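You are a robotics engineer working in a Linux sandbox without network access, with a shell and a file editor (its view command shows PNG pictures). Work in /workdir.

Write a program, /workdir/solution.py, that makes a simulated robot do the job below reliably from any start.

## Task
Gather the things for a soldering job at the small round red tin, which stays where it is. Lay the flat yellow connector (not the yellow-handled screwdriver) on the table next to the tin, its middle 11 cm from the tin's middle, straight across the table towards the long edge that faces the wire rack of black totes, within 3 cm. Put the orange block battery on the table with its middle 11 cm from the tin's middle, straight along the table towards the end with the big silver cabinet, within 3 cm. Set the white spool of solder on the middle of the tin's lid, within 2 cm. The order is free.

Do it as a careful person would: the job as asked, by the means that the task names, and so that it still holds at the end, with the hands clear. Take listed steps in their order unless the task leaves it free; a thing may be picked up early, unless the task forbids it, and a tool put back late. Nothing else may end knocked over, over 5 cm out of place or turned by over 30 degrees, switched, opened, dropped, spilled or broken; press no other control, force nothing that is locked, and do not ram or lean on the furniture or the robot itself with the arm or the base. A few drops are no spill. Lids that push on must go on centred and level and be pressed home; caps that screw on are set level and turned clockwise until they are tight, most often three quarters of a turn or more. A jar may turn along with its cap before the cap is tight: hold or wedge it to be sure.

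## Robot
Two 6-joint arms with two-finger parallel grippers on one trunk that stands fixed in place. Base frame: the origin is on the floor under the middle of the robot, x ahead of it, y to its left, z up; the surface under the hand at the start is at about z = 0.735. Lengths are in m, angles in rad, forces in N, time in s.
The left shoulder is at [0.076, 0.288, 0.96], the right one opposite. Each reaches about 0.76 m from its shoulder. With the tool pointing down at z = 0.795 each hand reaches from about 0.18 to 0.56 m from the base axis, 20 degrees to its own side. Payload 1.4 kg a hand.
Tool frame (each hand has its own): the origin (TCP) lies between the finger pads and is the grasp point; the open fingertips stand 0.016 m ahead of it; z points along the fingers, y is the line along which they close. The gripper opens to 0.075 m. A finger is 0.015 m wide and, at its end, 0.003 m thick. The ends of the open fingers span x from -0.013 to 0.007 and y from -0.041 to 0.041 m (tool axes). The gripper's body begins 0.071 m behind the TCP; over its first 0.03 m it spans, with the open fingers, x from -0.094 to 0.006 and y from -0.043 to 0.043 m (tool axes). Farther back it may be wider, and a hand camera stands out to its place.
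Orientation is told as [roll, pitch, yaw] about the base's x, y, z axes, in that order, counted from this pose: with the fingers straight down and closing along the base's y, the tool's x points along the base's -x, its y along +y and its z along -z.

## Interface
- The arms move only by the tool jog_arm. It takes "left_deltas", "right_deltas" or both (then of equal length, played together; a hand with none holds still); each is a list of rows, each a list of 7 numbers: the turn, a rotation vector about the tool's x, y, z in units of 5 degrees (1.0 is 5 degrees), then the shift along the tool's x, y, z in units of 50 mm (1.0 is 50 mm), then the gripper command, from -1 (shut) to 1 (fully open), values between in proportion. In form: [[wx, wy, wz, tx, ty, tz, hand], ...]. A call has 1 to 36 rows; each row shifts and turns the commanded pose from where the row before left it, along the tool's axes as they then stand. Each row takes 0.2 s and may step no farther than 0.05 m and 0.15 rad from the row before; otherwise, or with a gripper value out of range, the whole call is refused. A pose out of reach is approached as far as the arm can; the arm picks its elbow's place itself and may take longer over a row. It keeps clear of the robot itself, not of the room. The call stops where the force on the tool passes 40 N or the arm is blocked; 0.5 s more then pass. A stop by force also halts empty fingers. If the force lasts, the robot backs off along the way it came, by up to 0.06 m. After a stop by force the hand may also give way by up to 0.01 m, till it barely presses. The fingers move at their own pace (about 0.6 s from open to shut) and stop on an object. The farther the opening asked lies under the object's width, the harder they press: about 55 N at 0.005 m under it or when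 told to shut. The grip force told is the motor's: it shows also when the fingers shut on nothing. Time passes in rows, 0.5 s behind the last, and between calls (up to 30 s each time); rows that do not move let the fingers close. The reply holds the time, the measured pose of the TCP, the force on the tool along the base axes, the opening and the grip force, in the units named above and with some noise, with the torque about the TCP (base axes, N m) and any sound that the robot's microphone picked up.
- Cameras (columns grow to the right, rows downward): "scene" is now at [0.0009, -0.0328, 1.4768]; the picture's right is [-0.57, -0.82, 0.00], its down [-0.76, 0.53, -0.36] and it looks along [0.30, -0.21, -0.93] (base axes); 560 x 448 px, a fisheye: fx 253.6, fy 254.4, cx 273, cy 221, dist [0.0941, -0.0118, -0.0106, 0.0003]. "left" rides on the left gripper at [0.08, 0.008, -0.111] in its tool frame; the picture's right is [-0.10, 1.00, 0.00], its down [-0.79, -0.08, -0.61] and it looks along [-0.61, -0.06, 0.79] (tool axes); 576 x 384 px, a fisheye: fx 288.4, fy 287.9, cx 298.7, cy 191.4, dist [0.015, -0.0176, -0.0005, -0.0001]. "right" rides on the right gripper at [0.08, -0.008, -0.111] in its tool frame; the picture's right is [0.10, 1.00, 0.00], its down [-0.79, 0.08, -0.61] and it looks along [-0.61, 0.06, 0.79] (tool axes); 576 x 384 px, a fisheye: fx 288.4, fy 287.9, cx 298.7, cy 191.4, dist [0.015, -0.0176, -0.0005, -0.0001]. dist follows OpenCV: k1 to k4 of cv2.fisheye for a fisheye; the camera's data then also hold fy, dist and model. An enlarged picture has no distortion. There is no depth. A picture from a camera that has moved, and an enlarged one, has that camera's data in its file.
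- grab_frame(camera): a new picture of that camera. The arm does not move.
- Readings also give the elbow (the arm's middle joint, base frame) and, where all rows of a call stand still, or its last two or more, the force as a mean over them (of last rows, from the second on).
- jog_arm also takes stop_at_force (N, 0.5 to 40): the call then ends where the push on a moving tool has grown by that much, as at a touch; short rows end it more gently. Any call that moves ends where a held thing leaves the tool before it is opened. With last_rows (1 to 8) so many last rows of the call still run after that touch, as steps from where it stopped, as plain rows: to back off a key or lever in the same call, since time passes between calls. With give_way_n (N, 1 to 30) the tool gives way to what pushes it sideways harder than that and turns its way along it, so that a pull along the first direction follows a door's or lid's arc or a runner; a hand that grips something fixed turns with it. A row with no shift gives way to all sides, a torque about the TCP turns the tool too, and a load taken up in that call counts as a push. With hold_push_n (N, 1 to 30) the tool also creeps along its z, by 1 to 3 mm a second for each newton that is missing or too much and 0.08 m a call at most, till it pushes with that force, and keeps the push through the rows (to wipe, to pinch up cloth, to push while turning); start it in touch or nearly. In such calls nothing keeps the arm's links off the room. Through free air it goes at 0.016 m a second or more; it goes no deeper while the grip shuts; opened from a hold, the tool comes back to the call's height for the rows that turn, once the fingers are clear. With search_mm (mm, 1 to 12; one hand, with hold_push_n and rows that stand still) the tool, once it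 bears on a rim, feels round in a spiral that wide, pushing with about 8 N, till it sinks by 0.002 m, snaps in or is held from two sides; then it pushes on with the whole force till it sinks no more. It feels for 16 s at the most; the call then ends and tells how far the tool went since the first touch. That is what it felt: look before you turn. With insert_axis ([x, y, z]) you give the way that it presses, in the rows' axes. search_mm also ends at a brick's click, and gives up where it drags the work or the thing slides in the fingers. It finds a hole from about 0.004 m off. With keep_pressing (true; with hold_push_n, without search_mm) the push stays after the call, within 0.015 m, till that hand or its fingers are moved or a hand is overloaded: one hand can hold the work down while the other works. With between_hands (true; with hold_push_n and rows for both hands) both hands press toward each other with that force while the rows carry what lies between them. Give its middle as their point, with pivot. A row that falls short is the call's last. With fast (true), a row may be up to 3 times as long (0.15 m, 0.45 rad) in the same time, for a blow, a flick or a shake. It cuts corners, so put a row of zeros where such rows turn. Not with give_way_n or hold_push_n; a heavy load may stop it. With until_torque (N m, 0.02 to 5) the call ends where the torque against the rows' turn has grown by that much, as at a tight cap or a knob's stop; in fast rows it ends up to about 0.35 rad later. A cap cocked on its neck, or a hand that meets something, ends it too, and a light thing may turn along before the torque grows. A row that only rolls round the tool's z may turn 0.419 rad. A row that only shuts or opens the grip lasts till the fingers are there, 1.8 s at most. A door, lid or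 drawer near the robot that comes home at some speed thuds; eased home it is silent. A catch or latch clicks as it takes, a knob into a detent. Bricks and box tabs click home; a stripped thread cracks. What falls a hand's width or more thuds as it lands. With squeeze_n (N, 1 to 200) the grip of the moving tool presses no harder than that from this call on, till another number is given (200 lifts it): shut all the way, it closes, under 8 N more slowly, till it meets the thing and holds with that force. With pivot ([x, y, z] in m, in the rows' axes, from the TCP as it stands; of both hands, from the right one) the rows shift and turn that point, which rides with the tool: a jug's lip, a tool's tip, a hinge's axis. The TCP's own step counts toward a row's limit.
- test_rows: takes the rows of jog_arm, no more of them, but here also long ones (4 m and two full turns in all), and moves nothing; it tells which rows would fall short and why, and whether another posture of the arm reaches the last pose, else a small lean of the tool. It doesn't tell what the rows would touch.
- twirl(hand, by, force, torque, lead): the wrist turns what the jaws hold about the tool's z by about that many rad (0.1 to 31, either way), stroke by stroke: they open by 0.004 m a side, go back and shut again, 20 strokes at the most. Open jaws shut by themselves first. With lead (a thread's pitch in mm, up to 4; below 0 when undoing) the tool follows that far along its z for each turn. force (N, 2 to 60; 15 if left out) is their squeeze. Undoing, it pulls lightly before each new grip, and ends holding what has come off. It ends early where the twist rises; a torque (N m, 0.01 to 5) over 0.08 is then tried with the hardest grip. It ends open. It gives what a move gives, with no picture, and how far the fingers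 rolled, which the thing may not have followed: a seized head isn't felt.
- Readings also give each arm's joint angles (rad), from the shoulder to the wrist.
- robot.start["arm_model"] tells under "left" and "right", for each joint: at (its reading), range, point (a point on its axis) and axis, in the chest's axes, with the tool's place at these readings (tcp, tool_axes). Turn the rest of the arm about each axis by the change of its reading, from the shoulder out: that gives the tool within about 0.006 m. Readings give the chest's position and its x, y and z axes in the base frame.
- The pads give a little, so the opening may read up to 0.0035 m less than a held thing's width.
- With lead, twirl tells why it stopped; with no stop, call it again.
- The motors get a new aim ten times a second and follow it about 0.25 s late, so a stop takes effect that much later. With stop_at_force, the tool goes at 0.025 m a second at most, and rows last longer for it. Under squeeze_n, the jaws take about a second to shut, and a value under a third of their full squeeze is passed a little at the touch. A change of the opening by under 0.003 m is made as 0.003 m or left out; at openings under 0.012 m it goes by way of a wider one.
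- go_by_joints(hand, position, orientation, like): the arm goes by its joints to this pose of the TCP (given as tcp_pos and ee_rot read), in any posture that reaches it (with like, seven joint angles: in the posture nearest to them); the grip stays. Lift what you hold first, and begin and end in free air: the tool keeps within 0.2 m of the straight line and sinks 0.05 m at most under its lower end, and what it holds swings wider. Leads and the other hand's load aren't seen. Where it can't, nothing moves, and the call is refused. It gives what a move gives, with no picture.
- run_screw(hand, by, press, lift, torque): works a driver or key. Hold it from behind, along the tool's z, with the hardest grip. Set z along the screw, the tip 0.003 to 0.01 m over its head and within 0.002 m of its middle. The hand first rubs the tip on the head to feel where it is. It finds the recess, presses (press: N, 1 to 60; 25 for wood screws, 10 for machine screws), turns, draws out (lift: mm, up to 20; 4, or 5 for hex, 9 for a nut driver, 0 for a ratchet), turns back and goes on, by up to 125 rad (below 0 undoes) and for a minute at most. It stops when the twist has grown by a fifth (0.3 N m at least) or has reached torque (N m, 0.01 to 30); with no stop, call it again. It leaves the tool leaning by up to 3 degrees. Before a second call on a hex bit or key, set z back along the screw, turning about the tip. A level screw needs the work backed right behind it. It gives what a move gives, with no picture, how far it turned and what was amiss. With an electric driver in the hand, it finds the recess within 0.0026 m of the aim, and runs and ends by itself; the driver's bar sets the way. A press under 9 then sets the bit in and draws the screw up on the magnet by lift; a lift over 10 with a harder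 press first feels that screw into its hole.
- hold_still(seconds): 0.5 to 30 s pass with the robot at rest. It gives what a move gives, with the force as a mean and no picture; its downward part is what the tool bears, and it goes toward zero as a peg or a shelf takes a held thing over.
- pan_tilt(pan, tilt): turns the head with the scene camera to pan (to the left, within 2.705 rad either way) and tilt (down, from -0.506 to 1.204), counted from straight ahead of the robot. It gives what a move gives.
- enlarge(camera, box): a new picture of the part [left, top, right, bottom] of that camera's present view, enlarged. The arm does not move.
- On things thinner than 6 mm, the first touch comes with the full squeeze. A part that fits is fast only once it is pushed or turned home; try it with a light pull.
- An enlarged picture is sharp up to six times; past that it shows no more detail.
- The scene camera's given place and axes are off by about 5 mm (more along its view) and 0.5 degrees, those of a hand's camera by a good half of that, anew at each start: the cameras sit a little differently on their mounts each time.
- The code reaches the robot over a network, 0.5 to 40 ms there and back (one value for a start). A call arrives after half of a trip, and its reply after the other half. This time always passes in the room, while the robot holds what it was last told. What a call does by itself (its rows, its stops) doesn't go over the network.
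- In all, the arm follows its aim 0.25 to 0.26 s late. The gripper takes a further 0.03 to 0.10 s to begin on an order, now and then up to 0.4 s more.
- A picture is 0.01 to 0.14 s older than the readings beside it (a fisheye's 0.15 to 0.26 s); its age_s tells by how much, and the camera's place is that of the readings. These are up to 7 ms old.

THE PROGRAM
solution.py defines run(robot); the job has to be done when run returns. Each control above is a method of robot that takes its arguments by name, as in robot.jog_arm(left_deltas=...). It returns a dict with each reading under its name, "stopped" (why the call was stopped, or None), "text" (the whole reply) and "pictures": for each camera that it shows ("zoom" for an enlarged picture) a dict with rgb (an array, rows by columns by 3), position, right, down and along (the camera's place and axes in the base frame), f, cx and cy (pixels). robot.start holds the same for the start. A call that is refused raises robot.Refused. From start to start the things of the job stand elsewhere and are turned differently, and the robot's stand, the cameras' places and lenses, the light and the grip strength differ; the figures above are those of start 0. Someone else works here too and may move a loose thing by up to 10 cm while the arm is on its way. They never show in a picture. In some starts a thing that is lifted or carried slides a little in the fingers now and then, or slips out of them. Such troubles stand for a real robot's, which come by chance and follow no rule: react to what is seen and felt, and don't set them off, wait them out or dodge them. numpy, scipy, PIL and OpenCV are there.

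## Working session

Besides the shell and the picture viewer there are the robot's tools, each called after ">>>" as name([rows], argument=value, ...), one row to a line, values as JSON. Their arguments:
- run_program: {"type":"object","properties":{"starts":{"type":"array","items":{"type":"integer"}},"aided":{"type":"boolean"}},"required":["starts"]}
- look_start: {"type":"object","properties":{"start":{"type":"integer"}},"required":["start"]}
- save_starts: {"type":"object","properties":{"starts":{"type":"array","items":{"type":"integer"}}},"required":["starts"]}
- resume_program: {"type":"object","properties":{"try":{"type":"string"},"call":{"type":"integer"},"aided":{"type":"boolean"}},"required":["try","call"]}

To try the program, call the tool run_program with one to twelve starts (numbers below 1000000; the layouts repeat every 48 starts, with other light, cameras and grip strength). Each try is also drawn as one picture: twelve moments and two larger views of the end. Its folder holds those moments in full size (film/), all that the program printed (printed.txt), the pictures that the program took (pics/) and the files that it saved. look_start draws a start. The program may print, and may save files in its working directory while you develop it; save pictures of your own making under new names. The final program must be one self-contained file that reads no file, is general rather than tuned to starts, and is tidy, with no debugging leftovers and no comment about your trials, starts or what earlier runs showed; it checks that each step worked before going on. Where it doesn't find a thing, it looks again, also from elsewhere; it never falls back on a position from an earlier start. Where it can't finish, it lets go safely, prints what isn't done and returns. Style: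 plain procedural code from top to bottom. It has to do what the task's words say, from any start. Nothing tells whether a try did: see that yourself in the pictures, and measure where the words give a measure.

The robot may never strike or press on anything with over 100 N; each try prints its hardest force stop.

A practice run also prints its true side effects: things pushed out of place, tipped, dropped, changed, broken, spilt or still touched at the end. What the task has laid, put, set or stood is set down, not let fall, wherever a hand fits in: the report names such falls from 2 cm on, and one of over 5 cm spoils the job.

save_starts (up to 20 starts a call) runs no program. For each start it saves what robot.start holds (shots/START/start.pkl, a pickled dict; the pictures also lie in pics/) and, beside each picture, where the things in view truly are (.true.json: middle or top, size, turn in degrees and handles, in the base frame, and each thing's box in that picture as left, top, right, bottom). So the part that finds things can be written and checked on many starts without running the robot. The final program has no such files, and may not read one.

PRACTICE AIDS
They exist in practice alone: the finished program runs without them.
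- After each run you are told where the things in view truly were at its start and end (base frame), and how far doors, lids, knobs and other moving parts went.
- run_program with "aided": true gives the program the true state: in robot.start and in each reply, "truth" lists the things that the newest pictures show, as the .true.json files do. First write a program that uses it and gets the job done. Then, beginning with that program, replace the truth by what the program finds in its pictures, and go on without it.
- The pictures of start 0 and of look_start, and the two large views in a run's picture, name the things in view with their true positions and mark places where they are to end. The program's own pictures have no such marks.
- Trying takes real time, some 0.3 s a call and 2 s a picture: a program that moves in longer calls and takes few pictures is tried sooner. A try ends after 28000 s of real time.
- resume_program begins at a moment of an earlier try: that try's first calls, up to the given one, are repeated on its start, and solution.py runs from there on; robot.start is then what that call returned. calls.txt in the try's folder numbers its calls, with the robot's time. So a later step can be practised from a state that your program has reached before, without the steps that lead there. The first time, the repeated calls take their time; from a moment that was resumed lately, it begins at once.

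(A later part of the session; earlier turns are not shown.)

>>> run_program(starts=[119,120,121,122,123,127,128,129,130,132,161,166])

```text
start 119: the program ran to its end; ended at 337 s after 217 calls; force stops 0; side effects: none; picture: runs/032_start119/film.png
truly, at the start (base frame, m): thermocouple connector middle [0.583, 0.56, 0.746], turned -59.0 degrees; work table top [0.594, 0.311, 0.735], turned -45.0 degrees; block battery middle [0.299, 0.438, 0.759], turned 16.0 degrees; solder spool middle [0.392, 0.038, 0.75], turned -125.0 degrees; flux tin lid middle [0.396, 0.255, 0.788], turned -45.0 degrees; laptop lid middle [-0.006, 0.654, 0.871], turned to 107.0 degrees (shut 0.0, open 135.0); data plug middle [0.241, 0.574, 0.739], turned -45.0 degrees; usb cable middle [0.131, 0.591, 0.737]; laptop middle [0.109, 0.758, 0.744], turned -48.0 degrees; flux tin middle [0.396, 0.255, 0.763], turned -45.0 degrees; usb plug middle [0.422, 0.579, 0.738], turned -35.0 degrees; power adapter middle [0.426, 0.501, 0.749], turned 105.0 degrees; blower rotor middle [-0.118, 0.507, 1.144], turned to 0.0 degrees (shut 0.0, open 360.0); blower stand middle [-0.178, 0.513, 0.948], turned -45.0 degrees; stepper motor middle [0.52, 0.442, 0.764], turned -35.0 degrees; motor connector middle [0.629, 0.185, 0.745], turned -45.0 degrees
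truly, at the end (base frame, m): thermocouple connector middle [0.478, 0.333, 0.746], turned -72.0 degrees; work table top [0.594, 0.311, 0.735], turned -45.0 degrees; block battery middle [0.475, 0.177, 0.759], turned 12.0 degrees; solder spool middle [0.398, 0.254, 0.81], turned -122.0 degrees; flux tin lid middle [0.396, 0.255, 0.788], turned -45.0 degrees
truly, parts that move: laptop lid turns from 0 (shut) to 135 (open) degrees: 107 at the start, 107 to 107 on the way, 107 at the end; blower rotor turns from 0 (shut) to 360 (open) degrees: 0 at the start, 0 to 0 on the way, 0 at the end; carton lid turns from 0 (shut) to 150 (open) degrees: -0 at the start, -0 to -0 on the way, -0 at the end
The connector, the battery and the spool are in place.

start 120: the program ran to its end; ended at 321 s after 209 calls; force stops 0; side effects: none; picture: runs/032_start120/film.png
truly, at the start (base frame, m): thermocouple connector middle [0.407, 0.367, 0.746], turned -59.0 degrees; work table top [0.559, 0.276, 0.735], turned -45.0 degrees; block battery middle [0.252, 0.285, 0.759], turned 64.0 degrees; solder spool middle [0.233, 0.04, 0.75], turned 56.0 degrees; flux tin lid middle [0.361, 0.219, 0.788], turned -45.0 degrees; power adapter middle [0.391, 0.465, 0.749], turned 105.0 degrees; flux tin middle [0.361, 0.219, 0.763], turned -45.0 degrees; stepper motor middle [0.484, 0.407, 0.764], turned -35.0 degrees; usb plug middle [0.387, 0.543, 0.738], turned -35.0 degrees; data plug middle [0.206, 0.538, 0.739], turned -45.0 degrees; rubber grommet middle [0.073, 0.462, 0.738], turned -45.0 degrees; usb cable middle [0.096, 0.555, 0.737]; motor connector middle [0.593, 0.149, 0.745], turned -45.0 degrees; laptop lid middle [-0.042, 0.618, 0.871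], turned to 107.0 degrees (shut 0.0, open 135.0)
truly, at the end (base frame, m): thermocouple connector middle [0.441, 0.298, 0.746], turned -61.0 degrees; work table top [0.559, 0.276, 0.735], turned -45.0 degrees; block battery middle [0.437, 0.142, 0.759], turned 60.0 degrees; solder spool middle [0.36, 0.215, 0.81], turned 24.0 degrees; flux tin lid middle [0.361, 0.219, 0.788], turned -45.0 degrees
truly, parts that move: laptop lid turns from 0 (shut) to 135 (open) degrees: 107 at the start, 107 to 107 on the way, 107 at the end; carton lid turns from 0 (shut) to 150 (open) degrees: -0 at the start, -0 to -0 on the way, -0 at the end
The connector, the battery and the spool are in place.

start 121: the program ran to its end; ended at 399 s after 254 calls; force stops 0; side effects: none; picture: runs/032_start121/film.png
truly, at the start (base frame, m): thermocouple connector middle [0.518, 0.539, 0.746], turned -59.0 degrees; work table top [0.523, 0.311, 0.735], turned -45.0 degrees; block battery middle [0.235, 0.282, 0.759], turned 143.0 degrees; solder spool middle [0.448, 0.094, 0.75], turned -158.0 degrees; flux tin lid middle [0.325, 0.255, 0.788], turned -45.0 degrees; data plug middle [0.17, 0.573, 0.739], turned -45.0 degrees; usb cable middle [0.061, 0.591, 0.737]; laptop lid middle [-0.077, 0.654, 0.871], turned to 107.0 degrees (shut 0.0, open 135.0); rubber grommet middle [0.038, 0.498, 0.738], turned -45.0 degrees; flux tin middle [0.325, 0.255, 0.763], turned -45.0 degrees; power adapter middle [0.356, 0.5, 0.749], turned 105.0 degrees; usb plug middle [0.351, 0.579, 0.738], turned -35.0 degrees; laptop middle [0.038, 0.758, 0.744], turned -48.0 degrees; blower rotor middle [-0.189, 0.507, 1.144], turned to 0.0 degrees (shut 0.0, open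 360.0); motor connector middle [0.558, 0.185, 0.745], turned -45.0 degrees; stepper motor middle [0.449, 0.442, 0.764], turned -35.0 degrees
truly, at the end (base frame, m): thermocouple connector middle [0.409, 0.334, 0.746], turned -59.0 degrees; work table top [0.523, 0.311, 0.735], turned -45.0 degrees; block battery middle [0.401, 0.177, 0.759], turned 141.0 degrees; solder spool middle [0.323, 0.253, 0.81], turned -135.0 degrees; flux tin lid middle [0.325, 0.255, 0.788], turned -45.0 degrees
truly, parts that move: laptop lid turns from 0 (shut) to 135 (open) degrees: 107 at the start, 107 to 107 on the way, 107 at the end; blower rotor turns from 0 (shut) to 360 (open) degrees: 0 at the start, 0 to 0 on the way, 0 at the end; carton lid turns from 0 (shut) to 150 (open) degrees: -0 at the start, -0 to -0 on the way, -0 at the end
Setback: the spool is not where it was.
The connector, the battery and the spool are in place.

start 122: the program ran to its end; ended at 323 s after 212 calls; force stops 0; side effects: none; picture: runs/032_start122/film.png
truly, at the start (base frame, m): thermocouple connector middle [0.608, 0.556, 0.746], turned -59.0 degrees; work table top [0.594, 0.311, 0.735], turned -45.0 degrees; block battery middle [0.405, 0.421, 0.759], turned -2.0 degrees; solder spool middle [0.438, 0.0, 0.75], turned -60.0 degrees; flux tin lid middle [0.396, 0.255, 0.788], turned -45.0 degrees; flux tin middle [0.396, 0.255, 0.763], turned -45.0 degrees; power adapter middle [0.427, 0.5, 0.749], turned 105.0 degrees; data plug middle [0.241, 0.573, 0.739], turned -45.0 degrees; rubber grommet middle [0.109, 0.498, 0.738], turned -45.0 degrees; stepper motor middle [0.52, 0.442, 0.764], turned -35.0 degrees; usb plug middle [0.422, 0.579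, 0.738], turned -35.0 degrees; usb cable middle [0.131, 0.591, 0.737]; laptop lid middle [-0.006, 0.654, 0.871], turned to 107.0 degrees (shut 0.0, open 135.0); motor connector middle [0.629, 0.185, 0.745], turned -45.0 degrees; laptop middle [0.109, 0.758, 0.744], turned -48.0 degrees
truly, at the end (base frame, m): thermocouple connector middle [0.48, 0.336, 0.746], turned -68.0 degrees; work table top [0.594, 0.311, 0.735], turned -45.0 degrees; block battery middle [0.474, 0.178, 0.759], turned 1.0 degrees; solder spool middle [0.398, 0.254, 0.81], turned -61.0 degrees; flux tin lid middle [0.396, 0.255, 0.788], turned -45.0 degrees
truly, parts that move: laptop lid turns from 0 (shut) to 135 (open) degrees: 107 at the start, 107 to 107 on the way, 107 at the end; carton lid turns from 0 (shut) to 150 (open) degrees: -0 at the start, -0 to -0 on the way, -0 at the end
The connector, the battery and the spool are in place.

start 123: the program ran to its end; ended at 409 s after 257 calls; force stops 0; side effects: none; picture: runs/032_start123/film.png
truly, at the start (base frame, m): thermocouple connector middle [0.714, 0.058, 0.746], turned -104.0 degrees; work table top [0.59, -0.15, 0.735], turned -90.0 degrees; block battery middle [0.525, 0.14, 0.759], turned 135.0 degrees; solder spool middle [0.377, -0.234, 0.75], turned -136.0 degrees; flux tin lid middle [0.41, -0.05, 0.788], turned -90.0 degrees; blower rotor middle [0.225, 0.492, 1.144], turned to 0.0 degrees (shut 0.0, open 360.0); laptop lid middle [0.408, 0.517, 0.871], turned to 107.0 degrees (shut 0.0, open 135.0); blower stand middle [0.187, 0.539, 0.948], turned -90.0 degrees; blower lead middle [0.097, 0.617, 1.007]; splice connector middle [0.325, 0.37, 0.74], turned -70.0 degrees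; inline regulator middle [0.097, 0.617, 0.863], turned -90.0 degrees; flux tin middle [0.41, -0.05, 0.763], turned -90.0 degrees; rubber grommet middle [0.379, 0.325, 0.738], turned -90.0 degrees; usb cable middle [0.461, 0.375, 0.737]; regulator lead middle [0.097, 0.617, 0.75]; usb plug middle [0.416, 0.644, 0.738], turned 80.0 degrees
truly, at the end (base frame, m): thermocouple connector middle [0.524, -0.057, 0.746], turned -151.0 degrees; work table top [0.59, -0.15, 0.735], turned -90.0 degrees; block battery middle [0.408, -0.158, 0.759], turned 140.0 degrees; solder spool middle [0.412, -0.051, 0.81], turned -124.0 degrees; flux tin lid middle [0.41, -0.05, 0.788], turned -90.0 degrees
truly, parts that move: blower rotor turns from 0 (shut) to 360 (open) degrees: 0 at the start, 0 to 0 on the way, 0 at the end; laptop lid turns from 0 (shut) to 135 (open) degrees: 107 at the start, 107 to 107 on the way, 107 at the end; carton lid turns from 0 (shut) to 150 (open) degrees: -0 at the start, -0 to -0 on the way, -0 at the end
Setback: the spool is not where it was.
The connector, the battery and the spool are in place.

start 127: the program ran to its end; ended at 463 s after 276 calls; force stops 0; side effects: none; picture: runs/032_start127/film.png
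truly, at the start (base frame, m): thermocouple connector middle [0.489, 0.575, 0.746], turned -59.0 degrees; work table top [0.523, 0.311, 0.735], turned -45.0 degrees; block battery middle [0.225, 0.427, 0.759], turned -66.0 degrees; solder spool middle [0.268, 0.076, 0.75], turned -39.0 degrees; flux tin lid middle [0.325, 0.255, 0.788], turned -45.0 degrees; data plug middle [0.17, 0.573, 0.739], turned -45.0 degrees; usb cable middle [0.061, 0.591, 0.737]; rubber grommet middle [0.038, 0.498, 0.738], turned -45.0 degrees; laptop lid middle [-0.077, 0.654, 0.871], turned to 107.0 degrees (shut 0.0, open 135.0); flux tin middle [0.325, 0.255, 0.763], turned -45.0 degrees; power adapter middle [0.356, 0.5, 0.749], turned 105.0 degrees; usb plug middle [0.351, 0.579, 0.738], turned -35.0 degrees; laptop middle [0.038, 0.758, 0.744], turned -48.0 degrees; stepper motor middle [0.449, 0.442, 0.764], turned -35.0 degrees; motor connector middle [0.558, 0.185, 0.745], turned -45.0 degrees; blower rotor middle [-0.189, 0.507, 1.144], turned to 0.0 degrees (shut 0.0, open 360.0)
truly, at the end (base frame, m): thermocouple connector middle [0.412, 0.336, 0.746], turned -58.0 degrees; work table top [0.523, 0.311, 0.735], turned -45.0 degrees; block battery middle [0.401, 0.173, 0.759], turned -59.0 degrees; solder spool middle [0.326, 0.254, 0.81], turned -38.0 degrees; flux tin lid middle [0.325, 0.255, 0.788], turned -45.0 degrees
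truly, parts that move: laptop lid turns from 0 (shut) to 135 (open) degrees: 107 at the start, 107 to 107 on the way, 107 at the end; blower rotor turns from 0 (shut) to 360 (open) degrees: 0 at the start, 0 to 0 on the way, 0 at the end; carton lid turns from 0 (shut) to 150 (open) degrees: -0 at the start, -0 to -0 on the way, -0 at the end
Setback: the left hand did not follow.
The connector, the battery and the spool are in place.

start 128: the program ran to its end; ended at 343 s after 224 calls; force stops 0; side effects: none; picture: runs/032_start128/film.png
truly, at the start (base frame, m): thermocouple connector middle [0.716, 0.022, 0.746], turned -104.0 degrees; work table top [0.59, -0.2, 0.735], turned -90.0 degrees; block battery middle [0.527, 0.021, 0.759], turned 85.0 degrees; solder spool middle [0.28, -0.131, 0.75], turned 155.0 degrees; flux tin lid middle [0.41, -0.1, 0.788], turned -90.0 degrees; rubber grommet middle [0.379, 0.275, 0.738], turned -90.0 degrees; flux tin middle [0.41, -0.1, 0.763], turned -90.0 degrees; splice connector middle [0.325, 0.32, 0.74], turned -70.0 degrees; data plug middle [0.526, 0.235, 0.739], turned -90.0 degrees; usb cable middle [0.461, 0.325, 0.737]; motor connector middle [0.525, -0.314, 0.745], turned -90.0 degrees; power adapter middle [0.606, 0.052, 0.749], turned 60.0 degrees; laptop lid middle [0.408, 0.467, 0.871], turned to 107.0 degrees (shut 0.0, open 135.0); usb plug middle [0.658, 0.11, 0.738], turned -80.0 degrees; stepper motor middle [0.63, -0.055, 0.764], turned -80.0 degrees; blower rotor middle [0.225, 0.442, 1.144], turned to 0.0 degrees (shut 0.0, open 360.0)
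truly, at the end (base frame, m): thermocouple connector middle [0.522, -0.103, 0.746], turned -159.0 degrees; work table top [0.59, -0.2, 0.735], turned -90.0 degrees; block battery middle [0.415, -0.21, 0.759], turned 91.0 degrees; solder spool middle [0.415, -0.1, 0.81], turned 155.0 degrees; flux tin lid middle [0.41, -0.1, 0.788], turned -90.0 degrees; blower rotor middle [0.225, 0.442, 1.144], turned to 0.0 degrees (shut 0.0, open 360.0)
truly, parts that move: laptop lid turns from 0 (shut) to 135 (open) degrees: 107 at the start, 107 to 107 on the way, 107 at the end; blower rotor turns from 0 (shut) to 360 (open) degrees: 0 at the start, 0 to 0 on the way, 0 at the end; carton lid turns from 0 (shut) to 150 (open) degrees: -0 at the start, -0 to -0 on the way, -0 at the end
The connector, the battery and the spool are in place.

start 129: the program ran to its end; ended at 340 s after 224 calls; force stops 0; side effects: none; picture: runs/032_start129/film.png
truly, at the start (base frame, m): thermocouple connector middle [0.226, -0.03, 0.746], turned 76.0 degrees; work table top [0.41, 0.15, 0.735], turned 90.0 degrees; block battery middle [0.623, -0.089, 0.759], turned 148.0 degrees; solder spool middle [0.636, 0.242, 0.75], turned 69.0 degrees; flux tin lid middle [0.59, 0.05, 0.788], turned 90.0 degrees; screwdriver middle [0.361, 0.353, 0.747], turned 20.0 degrees; motor connector middle [0.475, 0.264, 0.745], turned 90.0 degrees; stepper motor middle [0.37, 0.005, 0.764], turned 100.0 degrees; power adapter middle [0.395, -0.102, 0.749], turned -120.0 degrees; usb plug middle [0.342, -0.16, 0.738], turned 100.0 degrees; flux tin middle [0.59, 0.05, 0.763], turned 90.0 degrees; carton lid middle [0.376, 0.502, 0.77], turned to -0.0 degrees (shut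 0.0, open 150.0); small carton middle [0.362, 0.502, 0.753], turned 90.0 degrees; data plug middle [0.474, -0.285, 0.739], turned 90.0 degrees; motor cable middle [0.419, 0.615, 0.813]; motor cable middle [0.431, 0.613, 0.798]
truly, at the end (base frame, m): thermocouple connector middle [0.484, 0.051, 0.746], turned 170.0 degrees; work table top [0.41, 0.15, 0.735], turned 90.0 degrees; block battery middle [0.59, 0.162, 0.759], turned 169.0 degrees; solder spool middle [0.59, 0.049, 0.81], turned 70.0 degrees; flux tin lid middle [0.59, 0.05, 0.788], turned 90.0 degrees; blower rotor middle [0.775, -0.492, 1.144], turned to 0.0 degrees (shut 0.0, open 360.0)
truly, parts that move: carton lid turns from 0 (shut) to 150 (open) degrees: -0 at the start, -0 to -0 on the way, -0 at the end; blower rotor turns from 0 (shut) to 360 (open) degrees: 0 at the start, 0 to 0 on the way, 0 at the end
The connector, the battery and the spool are in place.

start 130: the program ran to its end; ended at 330 s after 210 calls; force stops 0; side effects: none; picture: runs/032_start130/film.png
truly, at the start (base frame, m): thermocouple connector middle [0.518, 0.588, 0.746], turned -59.0 degrees; work table top [0.523, 0.311, 0.735], turned -45.0 degrees; block battery middle [0.252, 0.403, 0.759], turned -18.0 degrees; solder spool middle [0.422, 0.054, 0.75], turned 179.0 degrees; flux tin lid middle [0.325, 0.255, 0.788], turned -45.0 degrees; data plug middle [0.17, 0.573, 0.739], turned -45.0 degrees; usb cable middle [0.061, 0.591, 0.737]; laptop lid middle [-0.077, 0.654, 0.871], turned to 107.0 degrees (shut 0.0, open 135.0); rubber grommet middle [0.038, 0.498, 0.738], turned -45.0 degrees; flux tin middle [0.325, 0.255, 0.763], turned -45.0 degrees; power adapter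 middle [0.356, 0.5, 0.749], turned 105.0 degrees; usb plug middle [0.351, 0.579, 0.738], turned -35.0 degrees; laptop middle [0.038, 0.758, 0.744], turned -48.0 degrees; blower rotor middle [-0.189, 0.507, 1.144], turned to 0.0 degrees (shut 0.0, open 360.0); motor connector middle [0.558, 0.185, 0.745], turned -45.0 degrees; stepper motor middle [0.449, 0.442, 0.764], turned -35.0 degrees
truly, at the end (base frame, m): thermocouple connector middle [0.409, 0.331, 0.746], turned -58.0 degrees; work table top [0.523, 0.311, 0.735], turned -45.0 degrees; block battery middle [0.405, 0.178, 0.759], turned -19.0 degrees; solder spool middle [0.325, 0.253, 0.81], turned -180.0 degrees; flux tin lid middle [0.325, 0.255, 0.788], turned -45.0 degrees
truly, parts that move: laptop lid turns from 0 (shut) to 135 (open) degrees: 107 at the start, 107 to 107 on the way, 107 at the end; blower rotor turns from 0 (shut) to 360 (open) degrees: 0 at the start, 0 to 0 on the way, 0 at the end; carton lid turns from 0 (shut) to 150 (open) degrees: -0 at the start, -0 to -0 on the way, -0 at the end
The connector, the battery and the spool are in place.

start 132: the program ran to its end; ended at 243 s after 168 calls; force stops 0; side effects: none; picture: runs/032_start132/film.png
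truly, at the start (base frame, m): thermocouple connector middle [0.312, -0.072, 0.746], turned 76.0 degrees; work table top [0.46, 0.1, 0.735], turned 90.0 degrees; block battery middle [0.593, -0.176, 0.759], turned 103.0 degrees; solder spool middle [0.727, 0.005, 0.75], turned -162.0 degrees; flux tin lid middle [0.64, 0.0, 0.788], turned 90.0 degrees; usb plug middle [0.392, -0.211, 0.738], turned 100.0 degrees; power adapter middle [0.445, -0.152, 0.749], turned -120.0 degrees; stepper motor middle [0.42, -0.045, 0.764], turned 100.0 degrees; screwdriver middle [0.411, 0.302, 0.747], turned 20.0 degrees; motor connector middle [0.525, 0.214, 0.745], turned 90.0 degrees; data plug middle [0.524, -0.335, 0.739], turned 90.0 degrees
truly, at the end (base frame, m): thermocouple connector middle [0.523, -0.005, 0.746], turned 111.0 degrees; work table top [0.46, 0.1, 0.735], turned 90.0 degrees; block battery middle [0.643, 0.113, 0.759], turned 113.0 degrees; solder spool middle [0.727, 0.005, 0.75], turned -162.0 degrees; flux tin lid middle [0.64, 0.0, 0.788], turned 90.0 degrees
truly, parts that move: laptop lid turns from 0 (shut) to 135 (open) degrees: 107 at the start, 107 to 107 on the way, 107 at the end; carton lid turns from 0 (shut) to 150 (open) degrees: -0 at the start, -0 to -0 on the way, -0 at the end
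Stopped: there is no safe way to move the spool.
Not done: spool.

start 161: the program ran to its end; ended at 340 s after 231 calls; force stops 0; side effects: none; picture: runs/032_start161/film.png
truly, at the start (base frame, m): thermocouple connector middle [0.723, -0.004, 0.746], turned -104.0 degrees; work table top [0.59, -0.2, 0.735], turned -90.0 degrees; block battery middle [0.536, 0.095, 0.759], turned 3.0 degrees; solder spool middle [0.287, -0.318, 0.75], turned -158.0 degrees; flux tin lid middle [0.41, -0.1, 0.788], turned -90.0 degrees; rubber grommet middle [0.379, 0.275, 0.738], turned -90.0 degrees; flux tin middle [0.41, -0.1, 0.763], turned -90.0 degrees; splice connector middle [0.325, 0.32, 0.74], turned -70.0 degrees; data plug middle [0.526, 0.235, 0.739], turned -90.0 degrees; usb cable middle [0.461, 0.325, 0.737]; motor connector middle [0.525, -0.314, 0.745], turned -90.0 degrees; power adapter middle [0.606, 0.052, 0.749], turned 60.0 degrees; laptop lid middle [0.408, 0.467, 0.871], turned to 107.0 degrees (shut 0.0, open 135.0); usb plug middle [0.658, 0.11, 0.738], turned -80.0 degrees; stepper motor middle [0.63, -0.055, 0.764], turned -80.0 degrees; blower stand middle [0.187, 0.489, 0.948], turned -90.0 degrees
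truly, at the end (base frame, m): thermocouple connector middle [0.52, -0.099, 0.746], turned -148.0 degrees; work table top [0.59, -0.2, 0.735], turned -90.0 degrees; block battery middle [0.418, -0.21, 0.759], turned 9.0 degrees; solder spool middle [0.411, -0.097, 0.81], turned -157.0 degrees; flux tin lid middle [0.41, -0.1, 0.788], turned -90.0 degrees; blower rotor middle [0.225, 0.442, 1.144], turned to 0.0 degrees (shut 0.0, open 360.0)
truly, parts that move: laptop lid turns from 0 (shut) to 135 (open) degrees: 107 at the start, 107 to 107 on the way, 107 at the end; blower rotor turns from 0 (shut) to 360 (open) degrees: 0 at the start, 0 to 0 on the way, 0 at the end; carton lid turns from 0 (shut) to 150 (open) degrees: -0 at the start, -0 to -0 on the way, -0 at the end
The connector, the battery and the spool are in place.

start 166: the program ran to its end; ended at 329 s after 212 calls; force stops 0; side effects: none; picture: runs/032_start166/film.png
truly, at the start (base frame, m): thermocouple connector middle [0.722, 0.052, 0.746], turned -104.0 degrees; work table top [0.59, -0.2, 0.735], turned -90.0 degrees; block battery middle [0.465, 0.05, 0.759], turned 121.0 degrees; solder spool middle [0.245, -0.331, 0.75], turned 57.0 degrees; flux tin lid middle [0.41, -0.1, 0.788], turned -90.0 degrees; flux tin middle [0.41, -0.1, 0.763], turned -90.0 degrees; rubber grommet middle [0.379, 0.275, 0.738], turned -90.0 degrees; motor connector middle [0.525, -0.314, 0.745], turned -90.0 degrees; splice connector middle [0.325, 0.32, 0.74], turned -70.0 degrees; data plug middle [0.526, 0.235, 0.739], turned -90.0 degrees; power adapter middle [0.605, 0.052, 0.749], turned 60.0 degrees; usb cable middle [0.46, 0.325, 0.737]; stepper motor middle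 [0.63, -0.055, 0.764], turned -80.0 degrees; usb plug middle [0.658, 0.111, 0.738], turned -80.0 degrees; laptop lid middle [0.408, 0.467, 0.871], turned to 107.0 degrees (shut 0.0, open 135.0); blower rotor middle [0.225, 0.442, 1.144], turned to 0.0 degrees (shut 0.0, open 360.0)
truly, at the end (base frame, m): thermocouple connector middle [0.522, -0.109, 0.746], turned -152.0 degrees; work table top [0.59, -0.2, 0.735], turned -90.0 degrees; block battery middle [0.412, -0.21, 0.759], turned 120.0 degrees; solder spool middle [0.41, -0.098, 0.81], turned 52.0 degrees; flux tin lid middle [0.41, -0.1, 0.788], turned -90.0 degrees; blower rotor middle [0.225, 0.442, 1.144], turned to 0.0 degrees (shut 0.0, open 360.0)
truly, parts that move: laptop lid turns from 0 (shut) to 135 (open) degrees: 107 at the start, 107 to 107 on the way, 107 at the end; blower rotor turns from 0 (shut) to 360 (open) degrees: 0 at the start, 0 to 0 on the way, 0 at the end; carton lid turns from 0 (shut) to 150 (open) degrees: -0 at the start, -0 to -0 on the way, -0 at the end
The connector, the battery and the spool are in place.
```

>>> run_program(starts=[133,134,135,136,137,138,139,140,142,143,117,172])

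```text
start 133: the program ran to its end; ended at 376 s after 240 calls; force stops 0; side effects: none; picture: runs/033_start133/film.png
truly, at the start (base frame, m): thermocouple connector middle [0.523, 0.518, 0.746], turned -59.0 degrees; work table top [0.559, 0.276, 0.735], turned -45.0 degrees; block battery middle [0.307, 0.264, 0.759], turned -139.0 degrees; solder spool middle [0.315, 0.158, 0.75], turned -34.0 degrees; flux tin lid middle [0.361, 0.219, 0.788], turned -45.0 degrees; data plug middle [0.206, 0.538, 0.739], turned -45.0 degrees; usb cable middle [0.096, 0.555, 0.737]; laptop lid middle [-0.042, 0.618, 0.871], turned to 107.0 degrees (shut 0.0, open 135.0); laptop middle [0.074, 0.722, 0.744], turned -48.0 degrees; usb plug middle [0.387, 0.543, 0.738], turned -35.0 degrees; flux tin middle [0.361, 0.219, 0.763], turned -45.0 degrees; power adapter middle [0.391, 0.465, 0.749], turned 105.0 degrees; usb plug middle [-0.126, 0.714, 0.738], turned 125.0 degrees; motor connector middle [0.593, 0.149, 0.745], turned -45.0 degrees; stepper motor middle [0.484, 0.407, 0.764], turned -35.0 degrees; blower rotor middle [-0.153, 0.472, 1.144], turned to 0.0 degrees (shut 0.0, open 360.0)
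truly, at the end (base frame, m): thermocouple connector middle [0.443, 0.302, 0.746], turned -58.0 degrees; work table top [0.559, 0.276, 0.735], turned -45.0 degrees; block battery middle [0.438, 0.137, 0.759], turned -138.0 degrees; solder spool middle [0.363, 0.219, 0.81], turned -34.0 degrees; flux tin lid middle [0.361, 0.219, 0.788], turned -45.0 degrees
truly, parts that move: laptop lid turns from 0 (shut) to 135 (open) degrees: 107 at the start, 107 to 107 on the way, 107 at the end; blower rotor turns from 0 (shut) to 360 (open) degrees: 0 at the start, 0 to 0 on the way, 0 at the end; carton lid turns from 0 (shut) to 150 (open) degrees: -0 at the start, -0 to -0 on the way, -0 at the end
Setback: the spool is not where it was.
The connector, the battery and the spool are in place.

start 134: the program ran to its end; ended at 324 s after 215 calls; force stops 0; side effects: none; picture: runs/033_start134/film.png
truly, at the start (base frame, m): thermocouple connector middle [0.477, 0.638, 0.746], turned -59.0 degrees; work table top [0.523, 0.382, 0.735], turned -45.0 degrees; block battery middle [0.294, 0.402, 0.759], turned -54.0 degrees; solder spool middle [0.223, 0.233, 0.75], turned -125.0 degrees; flux tin lid middle [0.325, 0.325, 0.788], turned -45.0 degrees; flux tin middle [0.325, 0.325, 0.763], turned -45.0 degrees; stepper motor middle [0.449, 0.513, 0.764], turned -35.0 degrees; power adapter middle [0.356, 0.571, 0.749], turned 105.0 degrees; motor connector middle [0.558, 0.255, 0.745], turned -45.0 degrees; usb plug middle [0.351, 0.649, 0.738], turned -35.0 degrees; data plug middle [0.17, 0.644, 0.739], turned -45.0 degrees; rubber grommet middle [0.038, 0.568, 0.738], turned -45.0 degrees; usb cable middle [0.061, 0.661, 0.737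]
truly, at the end (base frame, m): thermocouple connector middle [0.405, 0.414, 0.746], turned -56.0 degrees; work table top [0.523, 0.382, 0.735], turned -45.0 degrees; block battery middle [0.401, 0.259, 0.759], turned -57.0 degrees; solder spool middle [0.33, 0.326, 0.81], turned -120.0 degrees; flux tin lid middle [0.325, 0.325, 0.788], turned -45.0 degrees
truly, parts that move: carton lid turns from 0 (shut) to 150 (open) degrees: -0 at the start, -0 to -0 on the way, -0 at the end
The connector, the battery and the spool are in place.

start 135: the program ran to its end; ended at 333 s after 212 calls; force stops 0; side effects: none; picture: runs/033_start135/film.png
truly, at the start (base frame, m): thermocouple connector middle [0.542, 0.578, 0.746], turned -59.0 degrees; work table top [0.559, 0.346, 0.735], turned -45.0 degrees; block battery middle [0.303, 0.528, 0.759], turned 86.0 degrees; solder spool middle [0.278, 0.101, 0.75], turned -143.0 degrees; flux tin lid middle [0.361, 0.29, 0.788], turned -45.0 degrees; data plug middle [0.206, 0.609, 0.739], turned -45.0 degrees; usb cable middle [0.096, 0.626, 0.737]; laptop lid middle [-0.042, 0.689, 0.871], turned to 107.0 degrees (shut 0.0, open 135.0); rubber grommet middle [0.073, 0.533, 0.738], turned -45.0 degrees; laptop middle [0.074, 0.793, 0.744], turned -48.0 degrees; usb plug middle [0.387, 0.614, 0.738], turned -35.0 degrees; power adapter middle [0.391, 0.536, 0.749], turned 105.0 degrees; splice connector middle [0.004, 0.527, 0.74], turned -25.0 degrees; flux tin middle [0.361, 0.29, 0.763], turned -45.0 degrees; stepper motor middle [0.484, 0.477, 0.764], turned -35.0 degrees; usb plug middle [-0.126, 0.785, 0.738], turned 125.0 degrees
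truly, at the end (base frame, m): thermocouple connector middle [0.446, 0.371, 0.746], turned -59.0 degrees; work table top [0.559, 0.346, 0.735], turned -45.0 degrees; block battery middle [0.436, 0.213, 0.759], turned 90.0 degrees; solder spool middle [0.365, 0.289, 0.81], turned -144.0 degrees; flux tin lid middle [0.361, 0.29, 0.788], turned -45.0 degrees
truly, parts that move: laptop lid turns from 0 (shut) to 135 (open) degrees: 107 at the start, 107 to 107 on the way, 107 at the end; blower rotor turns from 0 (shut) to 360 (open) degrees: 0 at the start, 0 to 0 on the way, 0 at the end; carton lid turns from 0 (shut) to 150 (open) degrees: -0 at the start, -0 to -0 on the way, -0 at the end
The connector, the battery and the spool are in place.

start 136: the program ran to its end; ended at 344 s after 221 calls; force stops 0; side effects: none; picture: runs/033_start136/film.png
truly, at the start (base frame, m): thermocouple connector middle [0.725, 0.096, 0.746], turned -104.0 degrees; work table top [0.59, -0.2, 0.735], turned -90.0 degrees; block battery middle [0.456, 0.056, 0.759], turned -3.0 degrees; solder spool middle [0.325, -0.331, 0.75], turned 166.0 degrees; flux tin lid middle [0.41, -0.1, 0.788], turned -90.0 degrees; motor connector middle [0.525, -0.314, 0.745], turned -90.0 degrees; flux tin middle [0.41, -0.1, 0.763], turned -90.0 degrees; rubber grommet middle [0.379, 0.275, 0.738], turned -90.0 degrees; splice connector middle [0.325, 0.32, 0.74], turned -70.0 degrees; data plug middle [0.526, 0.235, 0.739], turned -90.0 degrees; screwdriver middle [0.639, -0.403, 0.747], turned -160.0 degrees; usb cable middle [0.461, 0.325, 0.737]; power adapter middle [0.606, 0.052, 0.749], turned 60.0 degrees; stepper motor middle [0.63, -0.055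, 0.764], turned -80.0 degrees; carton lid middle [0.624, -0.552, 0.77], turned to -0.0 degrees (shut 0.0, open 150.0); small carton middle [0.638, -0.552, 0.753], turned -90.0 degrees
truly, at the end (base frame, m): thermocouple connector middle [0.522, -0.104, 0.746], turned -160.0 degrees; work table top [0.59, -0.2, 0.735], turned -90.0 degrees; block battery middle [0.413, -0.211, 0.759], turned -2.0 degrees; solder spool middle [0.411, -0.103, 0.81], turned 177.0 degrees; flux tin lid middle [0.41, -0.1, 0.788], turned -90.0 degrees; blower rotor middle [0.225, 0.442, 1.144], turned to 0.0 degrees (shut 0.0, open 360.0)
truly, parts that move: carton lid turns from 0 (shut) to 150 (open) degrees: -0 at the start, -0 to -0 on the way, -0 at the end; blower rotor turns from 0 (shut) to 360 (open) degrees: 0 at the start, 0 to 0 on the way, 0 at the end; laptop lid turns from 0 (shut) to 135 (open) degrees: 107 at the start, 107 to 107 on the way, 107 at the end
The connector, the battery and the spool are in place.

start 137: the program ran to its end; ended at 386 s after 250 calls; force stops 0; side effects: none; picture: runs/033_start137/film.png
truly, at the start (base frame, m): thermocouple connector middle [0.563, 0.539, 0.746], turned -59.0 degrees; work table top [0.559, 0.276, 0.735], turned -45.0 degrees; block battery middle [0.414, 0.371, 0.759], turned 83.0 degrees; solder spool middle [0.417, -0.04, 0.75], turned 133.0 degrees; flux tin lid middle [0.361, 0.219, 0.788], turned -45.0 degrees; laptop lid middle [-0.042, 0.618, 0.871], turned to 107.0 degrees (shut 0.0, open 135.0); data plug middle [0.206, 0.538, 0.739], turned -45.0 degrees; usb cable middle [0.096, 0.555, 0.737]; flux tin middle [0.361, 0.219, 0.763], turned -45.0 degrees; laptop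 middle [0.074, 0.722, 0.744], turned -48.0 degrees; usb plug middle [0.387, 0.543, 0.738], turned -35.0 degrees; power adapter middle [0.391, 0.465, 0.749], turned 105.0 degrees; blower rotor middle [-0.153, 0.472, 1.144], turned to 0.0 degrees (shut 0.0, open 360.0); motor connector middle [0.593, 0.149, 0.745], turned -45.0 degrees; blower stand middle [-0.214, 0.478, 0.948], turned -45.0 degrees; stepper motor middle [0.484, 0.407, 0.764], turned -35.0 degrees
truly, at the end (base frame, m): thermocouple connector middle [0.441, 0.298, 0.746], turned -62.0 degrees; work table top [0.559, 0.276, 0.735], turned -45.0 degrees; block battery middle [0.441, 0.139, 0.759], turned 80.0 degrees; solder spool middle [0.36, 0.223, 0.81], turned 140.0 degrees; flux tin lid middle [0.361, 0.219, 0.788], turned -45.0 degrees
truly, parts that move: laptop lid turns from 0 (shut) to 135 (open) degrees: 107 at the start, 107 to 107 on the way, 107 at the end; blower rotor turns from 0 (shut) to 360 (open) degrees: 0 at the start, 0 to 0 on the way, 0 at the end; carton lid turns from 0 (shut) to 150 (open) degrees: -0 at the start, -0 to -0 on the way, -0 at the end
Setback: the spool is not where it was.
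The connector, the battery and the spool are in place.

start 138: the program ran to its end; ended at 322 s after 204 calls; force stops 0; side effects: none; picture: runs/033_start138/film.png
truly, at the start (base frame, m): thermocouple connector middle [0.738, 0.12, 0.746], turned -104.0 degrees; work table top [0.59, -0.15, 0.735], turned -90.0 degrees; block battery middle [0.416, 0.151, 0.759], turned -118.0 degrees; solder spool middle [0.233, -0.057, 0.75], turned -95.0 degrees; flux tin lid middle [0.41, -0.05, 0.788], turned -90.0 degrees; rubber grommet middle [0.379, 0.325, 0.738], turned -90.0 degrees; flux tin middle [0.41, -0.05, 0.763], turned -90.0 degrees; data plug middle [0.526, 0.285, 0.739], turned -90.0 degrees; splice connector middle [0.325, 0.37, 0.74], turned -70.0 degrees; usb cable middle [0.461, 0.375, 0.737]; power adapter middle [0.606, 0.102, 0.749], turned 60.0 degrees; motor connector middle [0.525, -0.264, 0.745], turned -90.0 degrees; usb plug middle [0.658, 0.16, 0.738], turned -80.0 degrees; laptop lid middle [0.408, 0.517, 0.871], turned to 107.0 degrees (shut 0.0, open 135.0); stepper motor middle [0.63, -0.005, 0.764], turned -80.0 degrees; blower rotor middle [0.225, 0.492, 1.144], turned to 0.0 degrees (shut 0.0, open 360.0)
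truly, at the end (base frame, m): thermocouple connector middle [0.522, -0.057, 0.746], turned -161.0 degrees; work table top [0.59, -0.15, 0.735], turned -90.0 degrees; block battery middle [0.418, -0.153, 0.759], turned -120.0 degrees; solder spool middle [0.411, -0.05, 0.81], turned -83.0 degrees; flux tin lid middle [0.41, -0.051, 0.788], turned -90.0 degrees
truly, parts that move: laptop lid turns from 0 (shut) to 135 (open) degrees: 107 at the start, 107 to 107 on the way, 107 at the end; blower rotor turns from 0 (shut) to 360 (open) degrees: 0 at the start, 0 to 0 on the way, 0 at the end; carton lid turns from 0 (shut) to 150 (open) degrees: -0 at the start, -0 to -0 on the way, -0 at the end
The connector, the battery and the spool are in place.

start 139: the program ran to its end; ended at 529 s after 333 calls; force stops 0; side effects: none; picture: runs/033_start139/film.png
truly, at the start (base frame, m): thermocouple connector middle [0.701, 0.115, 0.746], turned -104.0 degrees; work table top [0.59, -0.1, 0.735], turned -90.0 degrees; block battery middle [0.461, 0.113, 0.759], turned -155.0 degrees; solder spool middle [0.371, -0.185, 0.75], turned 177.0 degrees; flux tin lid middle [0.41, 0.0, 0.788], turned -90.0 degrees; flux tin middle [0.41, 0.0, 0.763], turned -90.0 degrees; motor connector middle [0.525, -0.214, 0.745], turned -90.0 degrees; rubber grommet middle [0.379, 0.375, 0.738], turned -90.0 degrees; splice connector middle [0.325, 0.42, 0.74], turned -70.0 degrees; data plug middle [0.526, 0.335, 0.739], turned -90.0 degrees; power adapter middle [0.606, 0.152, 0.749], turned 60.0 degrees; usb cable middle [0.461, 0.425, 0.737]; stepper motor middle [0.63, 0.045, 0.764], turned -80.0 degrees
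truly, at the end (base frame, m): thermocouple connector middle [0.523, -0.006, 0.746], turned 24.0 degrees; work table top [0.59, -0.1, 0.735], turned -90.0 degrees; block battery middle [0.42, -0.108, 0.759], turned -158.0 degrees; solder spool middle [0.41, 0.003, 0.81], turned 168.0 degrees; flux tin lid middle [0.41, 0.0, 0.788], turned -90.0 degrees
truly, parts that move: carton lid turns from 0 (shut) to 150 (open) degrees: -0 at the start, -0 to -0 on the way, -0 at the end
Setback: stopped in row 7 (left hand): the held thing left the tool; the commanded pose is now the measured one.
Setback: the spool is not where it was.
Setback: stopped in row 6 (left hand): the held thing left the tool; the commanded pose is now the measured one.
The connector, the battery and the spool are in place.

start 140: the program ran to its end; ended at 319 s after 208 calls; force stops 0; side effects: none; picture: runs/033_start140/film.png
truly, at the start (base frame, m): thermocouple connector middle [0.492, 0.507, 0.746], turned -59.0 degrees; work table top [0.559, 0.276, 0.735], turned -45.0 degrees; block battery middle [0.266, 0.348, 0.759], turned -47.0 degrees; solder spool middle [0.25, -0.018, 0.75], turned 66.0 degrees; flux tin lid middle [0.361, 0.219, 0.788], turned -45.0 degrees; laptop lid middle [-0.042, 0.618, 0.871], turned to 107.0 degrees (shut 0.0, open 135.0); data plug middle [0.206, 0.538, 0.739], turned -45.0 degrees; usb cable middle [0.096, 0.555, 0.737]; rubber grommet middle [0.073, 0.462, 0.738], turned -45.0 degrees; flux tin middle [0.361, 0.219, 0.763], turned -45.0 degrees; laptop middle [0.074, 0.722, 0.744], turned -48.0 degrees; blower rotor middle [-0.153, 0.472, 1.144], turned to 0.0 degrees (shut 0.0, open 360.0); power adapter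 middle [0.391, 0.465, 0.749], turned 105.0 degrees; usb plug middle [0.387, 0.543, 0.738], turned -35.0 degrees; motor connector middle [0.593, 0.149, 0.745], turned -45.0 degrees; stepper motor middle [0.484, 0.407, 0.764], turned -35.0 degrees
truly, at the end (base frame, m): thermocouple connector middle [0.441, 0.308, 0.746], turned -59.0 degrees; work table top [0.559, 0.276, 0.735], turned -45.0 degrees; block battery middle [0.439, 0.153, 0.759], turned -49.0 degrees; solder spool middle [0.363, 0.219, 0.81], turned 62.0 degrees; flux tin lid middle [0.361, 0.219, 0.788], turned -45.0 degrees
truly, parts that move: laptop lid turns from 0 (shut) to 135 (open) degrees: 107 at the start, 107 to 107 on the way, 107 at the end; blower rotor turns from 0 (shut) to 360 (open) degrees: 0 at the start, 0 to 0 on the way, 0 at the end; carton lid turns from 0 (shut) to 150 (open) degrees: -0 at the start, -0 to -0 on the way, -0 at the end
The connector, the battery and the spool are in place.

start 142: the program ran to its end; ended at 334 s after 222 calls; force stops 0; side effects: none; picture: runs/033_start142/film.png
truly, at the start (base frame, m): thermocouple connector middle [0.724, 0.081, 0.746], turned -104.0 degrees; work table top [0.59, -0.1, 0.735], turned -90.0 degrees; block battery middle [0.521, 0.111, 0.759], turned -141.0 degrees; solder spool middle [0.29, -0.2, 0.75], turned 64.0 degrees; flux tin lid middle [0.41, 0.0, 0.788], turned -90.0 degrees; motor connector middle [0.525, -0.214, 0.745], turned -90.0 degrees; flux tin middle [0.41, 0.0, 0.763], turned -90.0 degrees; screwdriver middle [0.639, -0.303, 0.747], turned -160.0 degrees; rubber grommet middle [0.379, 0.375, 0.738], turned -90.0 degrees; splice connector middle [0.325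, 0.42, 0.74], turned -70.0 degrees; carton lid middle [0.624, -0.452, 0.77], turned to -0.0 degrees (shut 0.0, open 150.0); stepper motor middle [0.63, 0.045, 0.764], turned -80.0 degrees; power adapter middle [0.606, 0.152, 0.749], turned 60.0 degrees; data plug middle [0.526, 0.335, 0.739], turned -90.0 degrees; small carton middle [0.638, -0.452, 0.753], turned -90.0 degrees; usb cable middle [0.461, 0.425, 0.737]
truly, at the end (base frame, m): thermocouple connector middle [0.519, -0.008, 0.746], turned -150.0 degrees; work table top [0.59, -0.1, 0.735], turned -90.0 degrees; block battery middle [0.407, -0.118, 0.759], turned -141.0 degrees; solder spool middle [0.412, -0.003, 0.81], turned 67.0 degrees; flux tin lid middle [0.41, 0.0, 0.788], turned -90.0 degrees
truly, parts that move: carton lid turns from 0 (shut) to 150 (open) degrees: -0 at the start, -0 to -0 on the way, -0 at the end
The connector, the battery and the spool are in place.

start 143: the program ran to its end; ended at 301 s after 205 calls; force stops 0; side effects: none; picture: runs/033_start143/film.png
truly, at the start (base frame, m): thermocouple connector middle [0.765, 0.118, 0.746], turned -104.0 degrees; work table top [0.59, -0.1, 0.735], turned -90.0 degrees; block battery middle [0.504, 0.082, 0.759], turned 8.0 degrees; solder spool middle [0.213, -0.099, 0.75], turned 116.0 degrees; flux tin lid middle [0.41, 0.0, 0.788], turned -90.0 degrees; flux tin middle [0.41, 0.0, 0.763], turned -90.0 degrees; motor connector middle [0.525, -0.214, 0.745], turned -90.0 degrees; rubber grommet middle [0.379, 0.375, 0.738], turned -90.0 degrees; splice connector middle [0.325, 0.42, 0.74], turned -70.0 degrees; data plug middle [0.526, 0.335, 0.739], turned -90.0 degrees; power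 adapter middle [0.606, 0.152, 0.749], turned 60.0 degrees; usb cable middle [0.461, 0.425, 0.737]; blower rotor middle [0.225, 0.542, 1.144], turned to 0.0 degrees (shut 0.0, open 360.0); stepper motor middle [0.63, 0.045, 0.764], turned -80.0 degrees
truly, at the end (base frame, m): thermocouple connector middle [0.776, 0.104, 0.746], turned -91.0 degrees; work table top [0.59, -0.1, 0.735], turned -90.0 degrees; block battery middle [0.424, -0.109, 0.759], turned 13.0 degrees; solder spool middle [0.407, -0.002, 0.81], turned 77.0 degrees; flux tin lid middle [0.41, 0.0, 0.788], turned -90.0 degrees
truly, parts that move: blower rotor turns from 0 (shut) to 360 (open) degrees: 0 at the start, 0 to 0 on the way, 0 at the end; carton lid turns from 0 (shut) to 150 (open) degrees: -0 at the start, -0 to -0 on the way, -0 at the end
Setback: the connector is not in the fingers.
Stopped: there is no safe way to move the connector.
Not done: connector.

start 117: the program ran to its end; ended at 297 s after 199 calls; force stops 0; side effects: none; picture: runs/033_start117/film.png
truly, at the start (base frame, m): work table top [0.59, -0.15, 0.735], turned -90.0 degrees; block battery middle [0.468, 0.024, 0.759], turned -160.0 degrees; solder spool middle [0.355, -0.245, 0.75], turned -107.0 degrees; flux tin lid middle [0.41, -0.05, 0.788], turned -90.0 degrees; flux tin middle [0.41, -0.05, 0.763], turned -90.0 degrees; motor connector middle [0.525, -0.264, 0.745], turned -90.0 degrees; rubber grommet middle [0.379, 0.325, 0.738], turned -90.0 degrees; splice connector middle [0.325, 0.37, 0.74], turned -70.0 degrees; power adapter middle [0.606, 0.102, 0.749], turned 60.0 degrees; data plug middle [0.526, 0.285, 0.739], turned -90.0 degrees; stepper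 motor middle [0.63, -0.005, 0.764], turned -80.0 degrees; screwdriver middle [0.639, -0.353, 0.747], turned -160.0 degrees; usb cable middle [0.461, 0.375, 0.737]
truly, at the end (base frame, m): thermocouple connector middle [0.779, 0.082, 0.746], turned -85.0 degrees; work table top [0.59, -0.15, 0.735], turned -90.0 degrees; block battery middle [0.41, -0.16, 0.759], turned -161.0 degrees; solder spool middle [0.413, -0.048, 0.81], turned -105.0 degrees; flux tin lid middle [0.41, -0.05, 0.788], turned -90.0 degrees
truly, parts that move: blower rotor turns from 0 (shut) to 360 (open) degrees: 0 at the start, 0 to 0 on the way, 0 at the end; carton lid turns from 0 (shut) to 150 (open) degrees: -0 at the start, -0 to -0 on the way, -0 at the end; laptop lid turns from 0 (shut) to 135 (open) degrees: 107 at the start, 107 to 107 on the way, 107 at the end
Setback: the connector is not in the fingers.
Stopped: there is no safe way to move the connector.
Not done: connector.

start 172: the program ran to its end; ended at 531 s after 340 calls; force stops 0; side effects: none; picture: runs/033_start172/film.png
truly, at the start (base frame, m): thermocouple connector middle [0.712, -0.041, 0.746], turned -104.0 degrees; work table top [0.59, -0.2, 0.735], turned -90.0 degrees; block battery middle [0.494, 0.051, 0.759], turned 32.0 degrees; solder spool middle [0.274, -0.194, 0.75], turned 74.0 degrees; flux tin lid middle [0.41, -0.1, 0.788], turned -90.0 degrees; laptop lid middle [0.406, 0.47, 0.87], turned to 107.7 degrees (shut 0.0, open 135.0); blower rotor middle [0.225, 0.442, 1.144], turned to 0.0 degrees (shut 0.0, open 360.0); blower stand middle [0.187, 0.489, 0.948], turned -90.0 degrees; splice connector middle [0.325, 0.32, 0.74], turned -70.0 degrees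; flux tin middle [0.41, -0.1, 0.763], turned -90.0 degrees; inline regulator middle [0.097, 0.567, 0.863], turned -90.0 degrees; rubber grommet middle [0.379, 0.275, 0.738], turned -90.0 degrees; usb cable middle [0.461, 0.325, 0.737]; usb plug middle [0.416, 0.594, 0.738], turned 80.0 degrees; motor connector middle [0.525, -0.314, 0.745], turned -90.0 degrees; regulator lead middle [0.097, 0.567, 0.75]
truly, at the end (base frame, m): thermocouple connector middle [0.524, -0.094, 0.746], turned -22.0 degrees; work table top [0.59, -0.2, 0.735], turned -90.0 degrees; block battery middle [0.414, -0.21, 0.759], turned 32.0 degrees; solder spool middle [0.415, -0.104, 0.81], turned 66.0 degrees; flux tin lid middle [0.41, -0.1, 0.788], turned -90.0 degrees; blower rotor middle [0.225, 0.442, 1.144], turned to 0.0 degrees (shut 0.0, open 360.0)
truly, parts that move: laptop lid turns from 0 (shut) to 135 (open) degrees: 107.7 at the start, 107.7 to 107.7 on the way, 107.7 at the end; blower rotor turns from 0 (shut) to 360 (open) degrees: 0 at the start, 0 to 0 on the way, 0 at the end; carton lid turns from 0 (shut) to 150 (open) degrees: -0 at the start, -0 to -0 on the way, -0 at the end
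Setback: stopped in row 4 (right hand): the held thing left the tool; the commanded pose is now the measured one.
Setback: stopped in row 7 (left hand): the held thing left the tool; the commanded pose is now the measured one.
Setback: stopped in row 1 (right hand): the held thing left the tool; the commanded pose is now the measured one.
The connector, the battery and the spool are in place.
```

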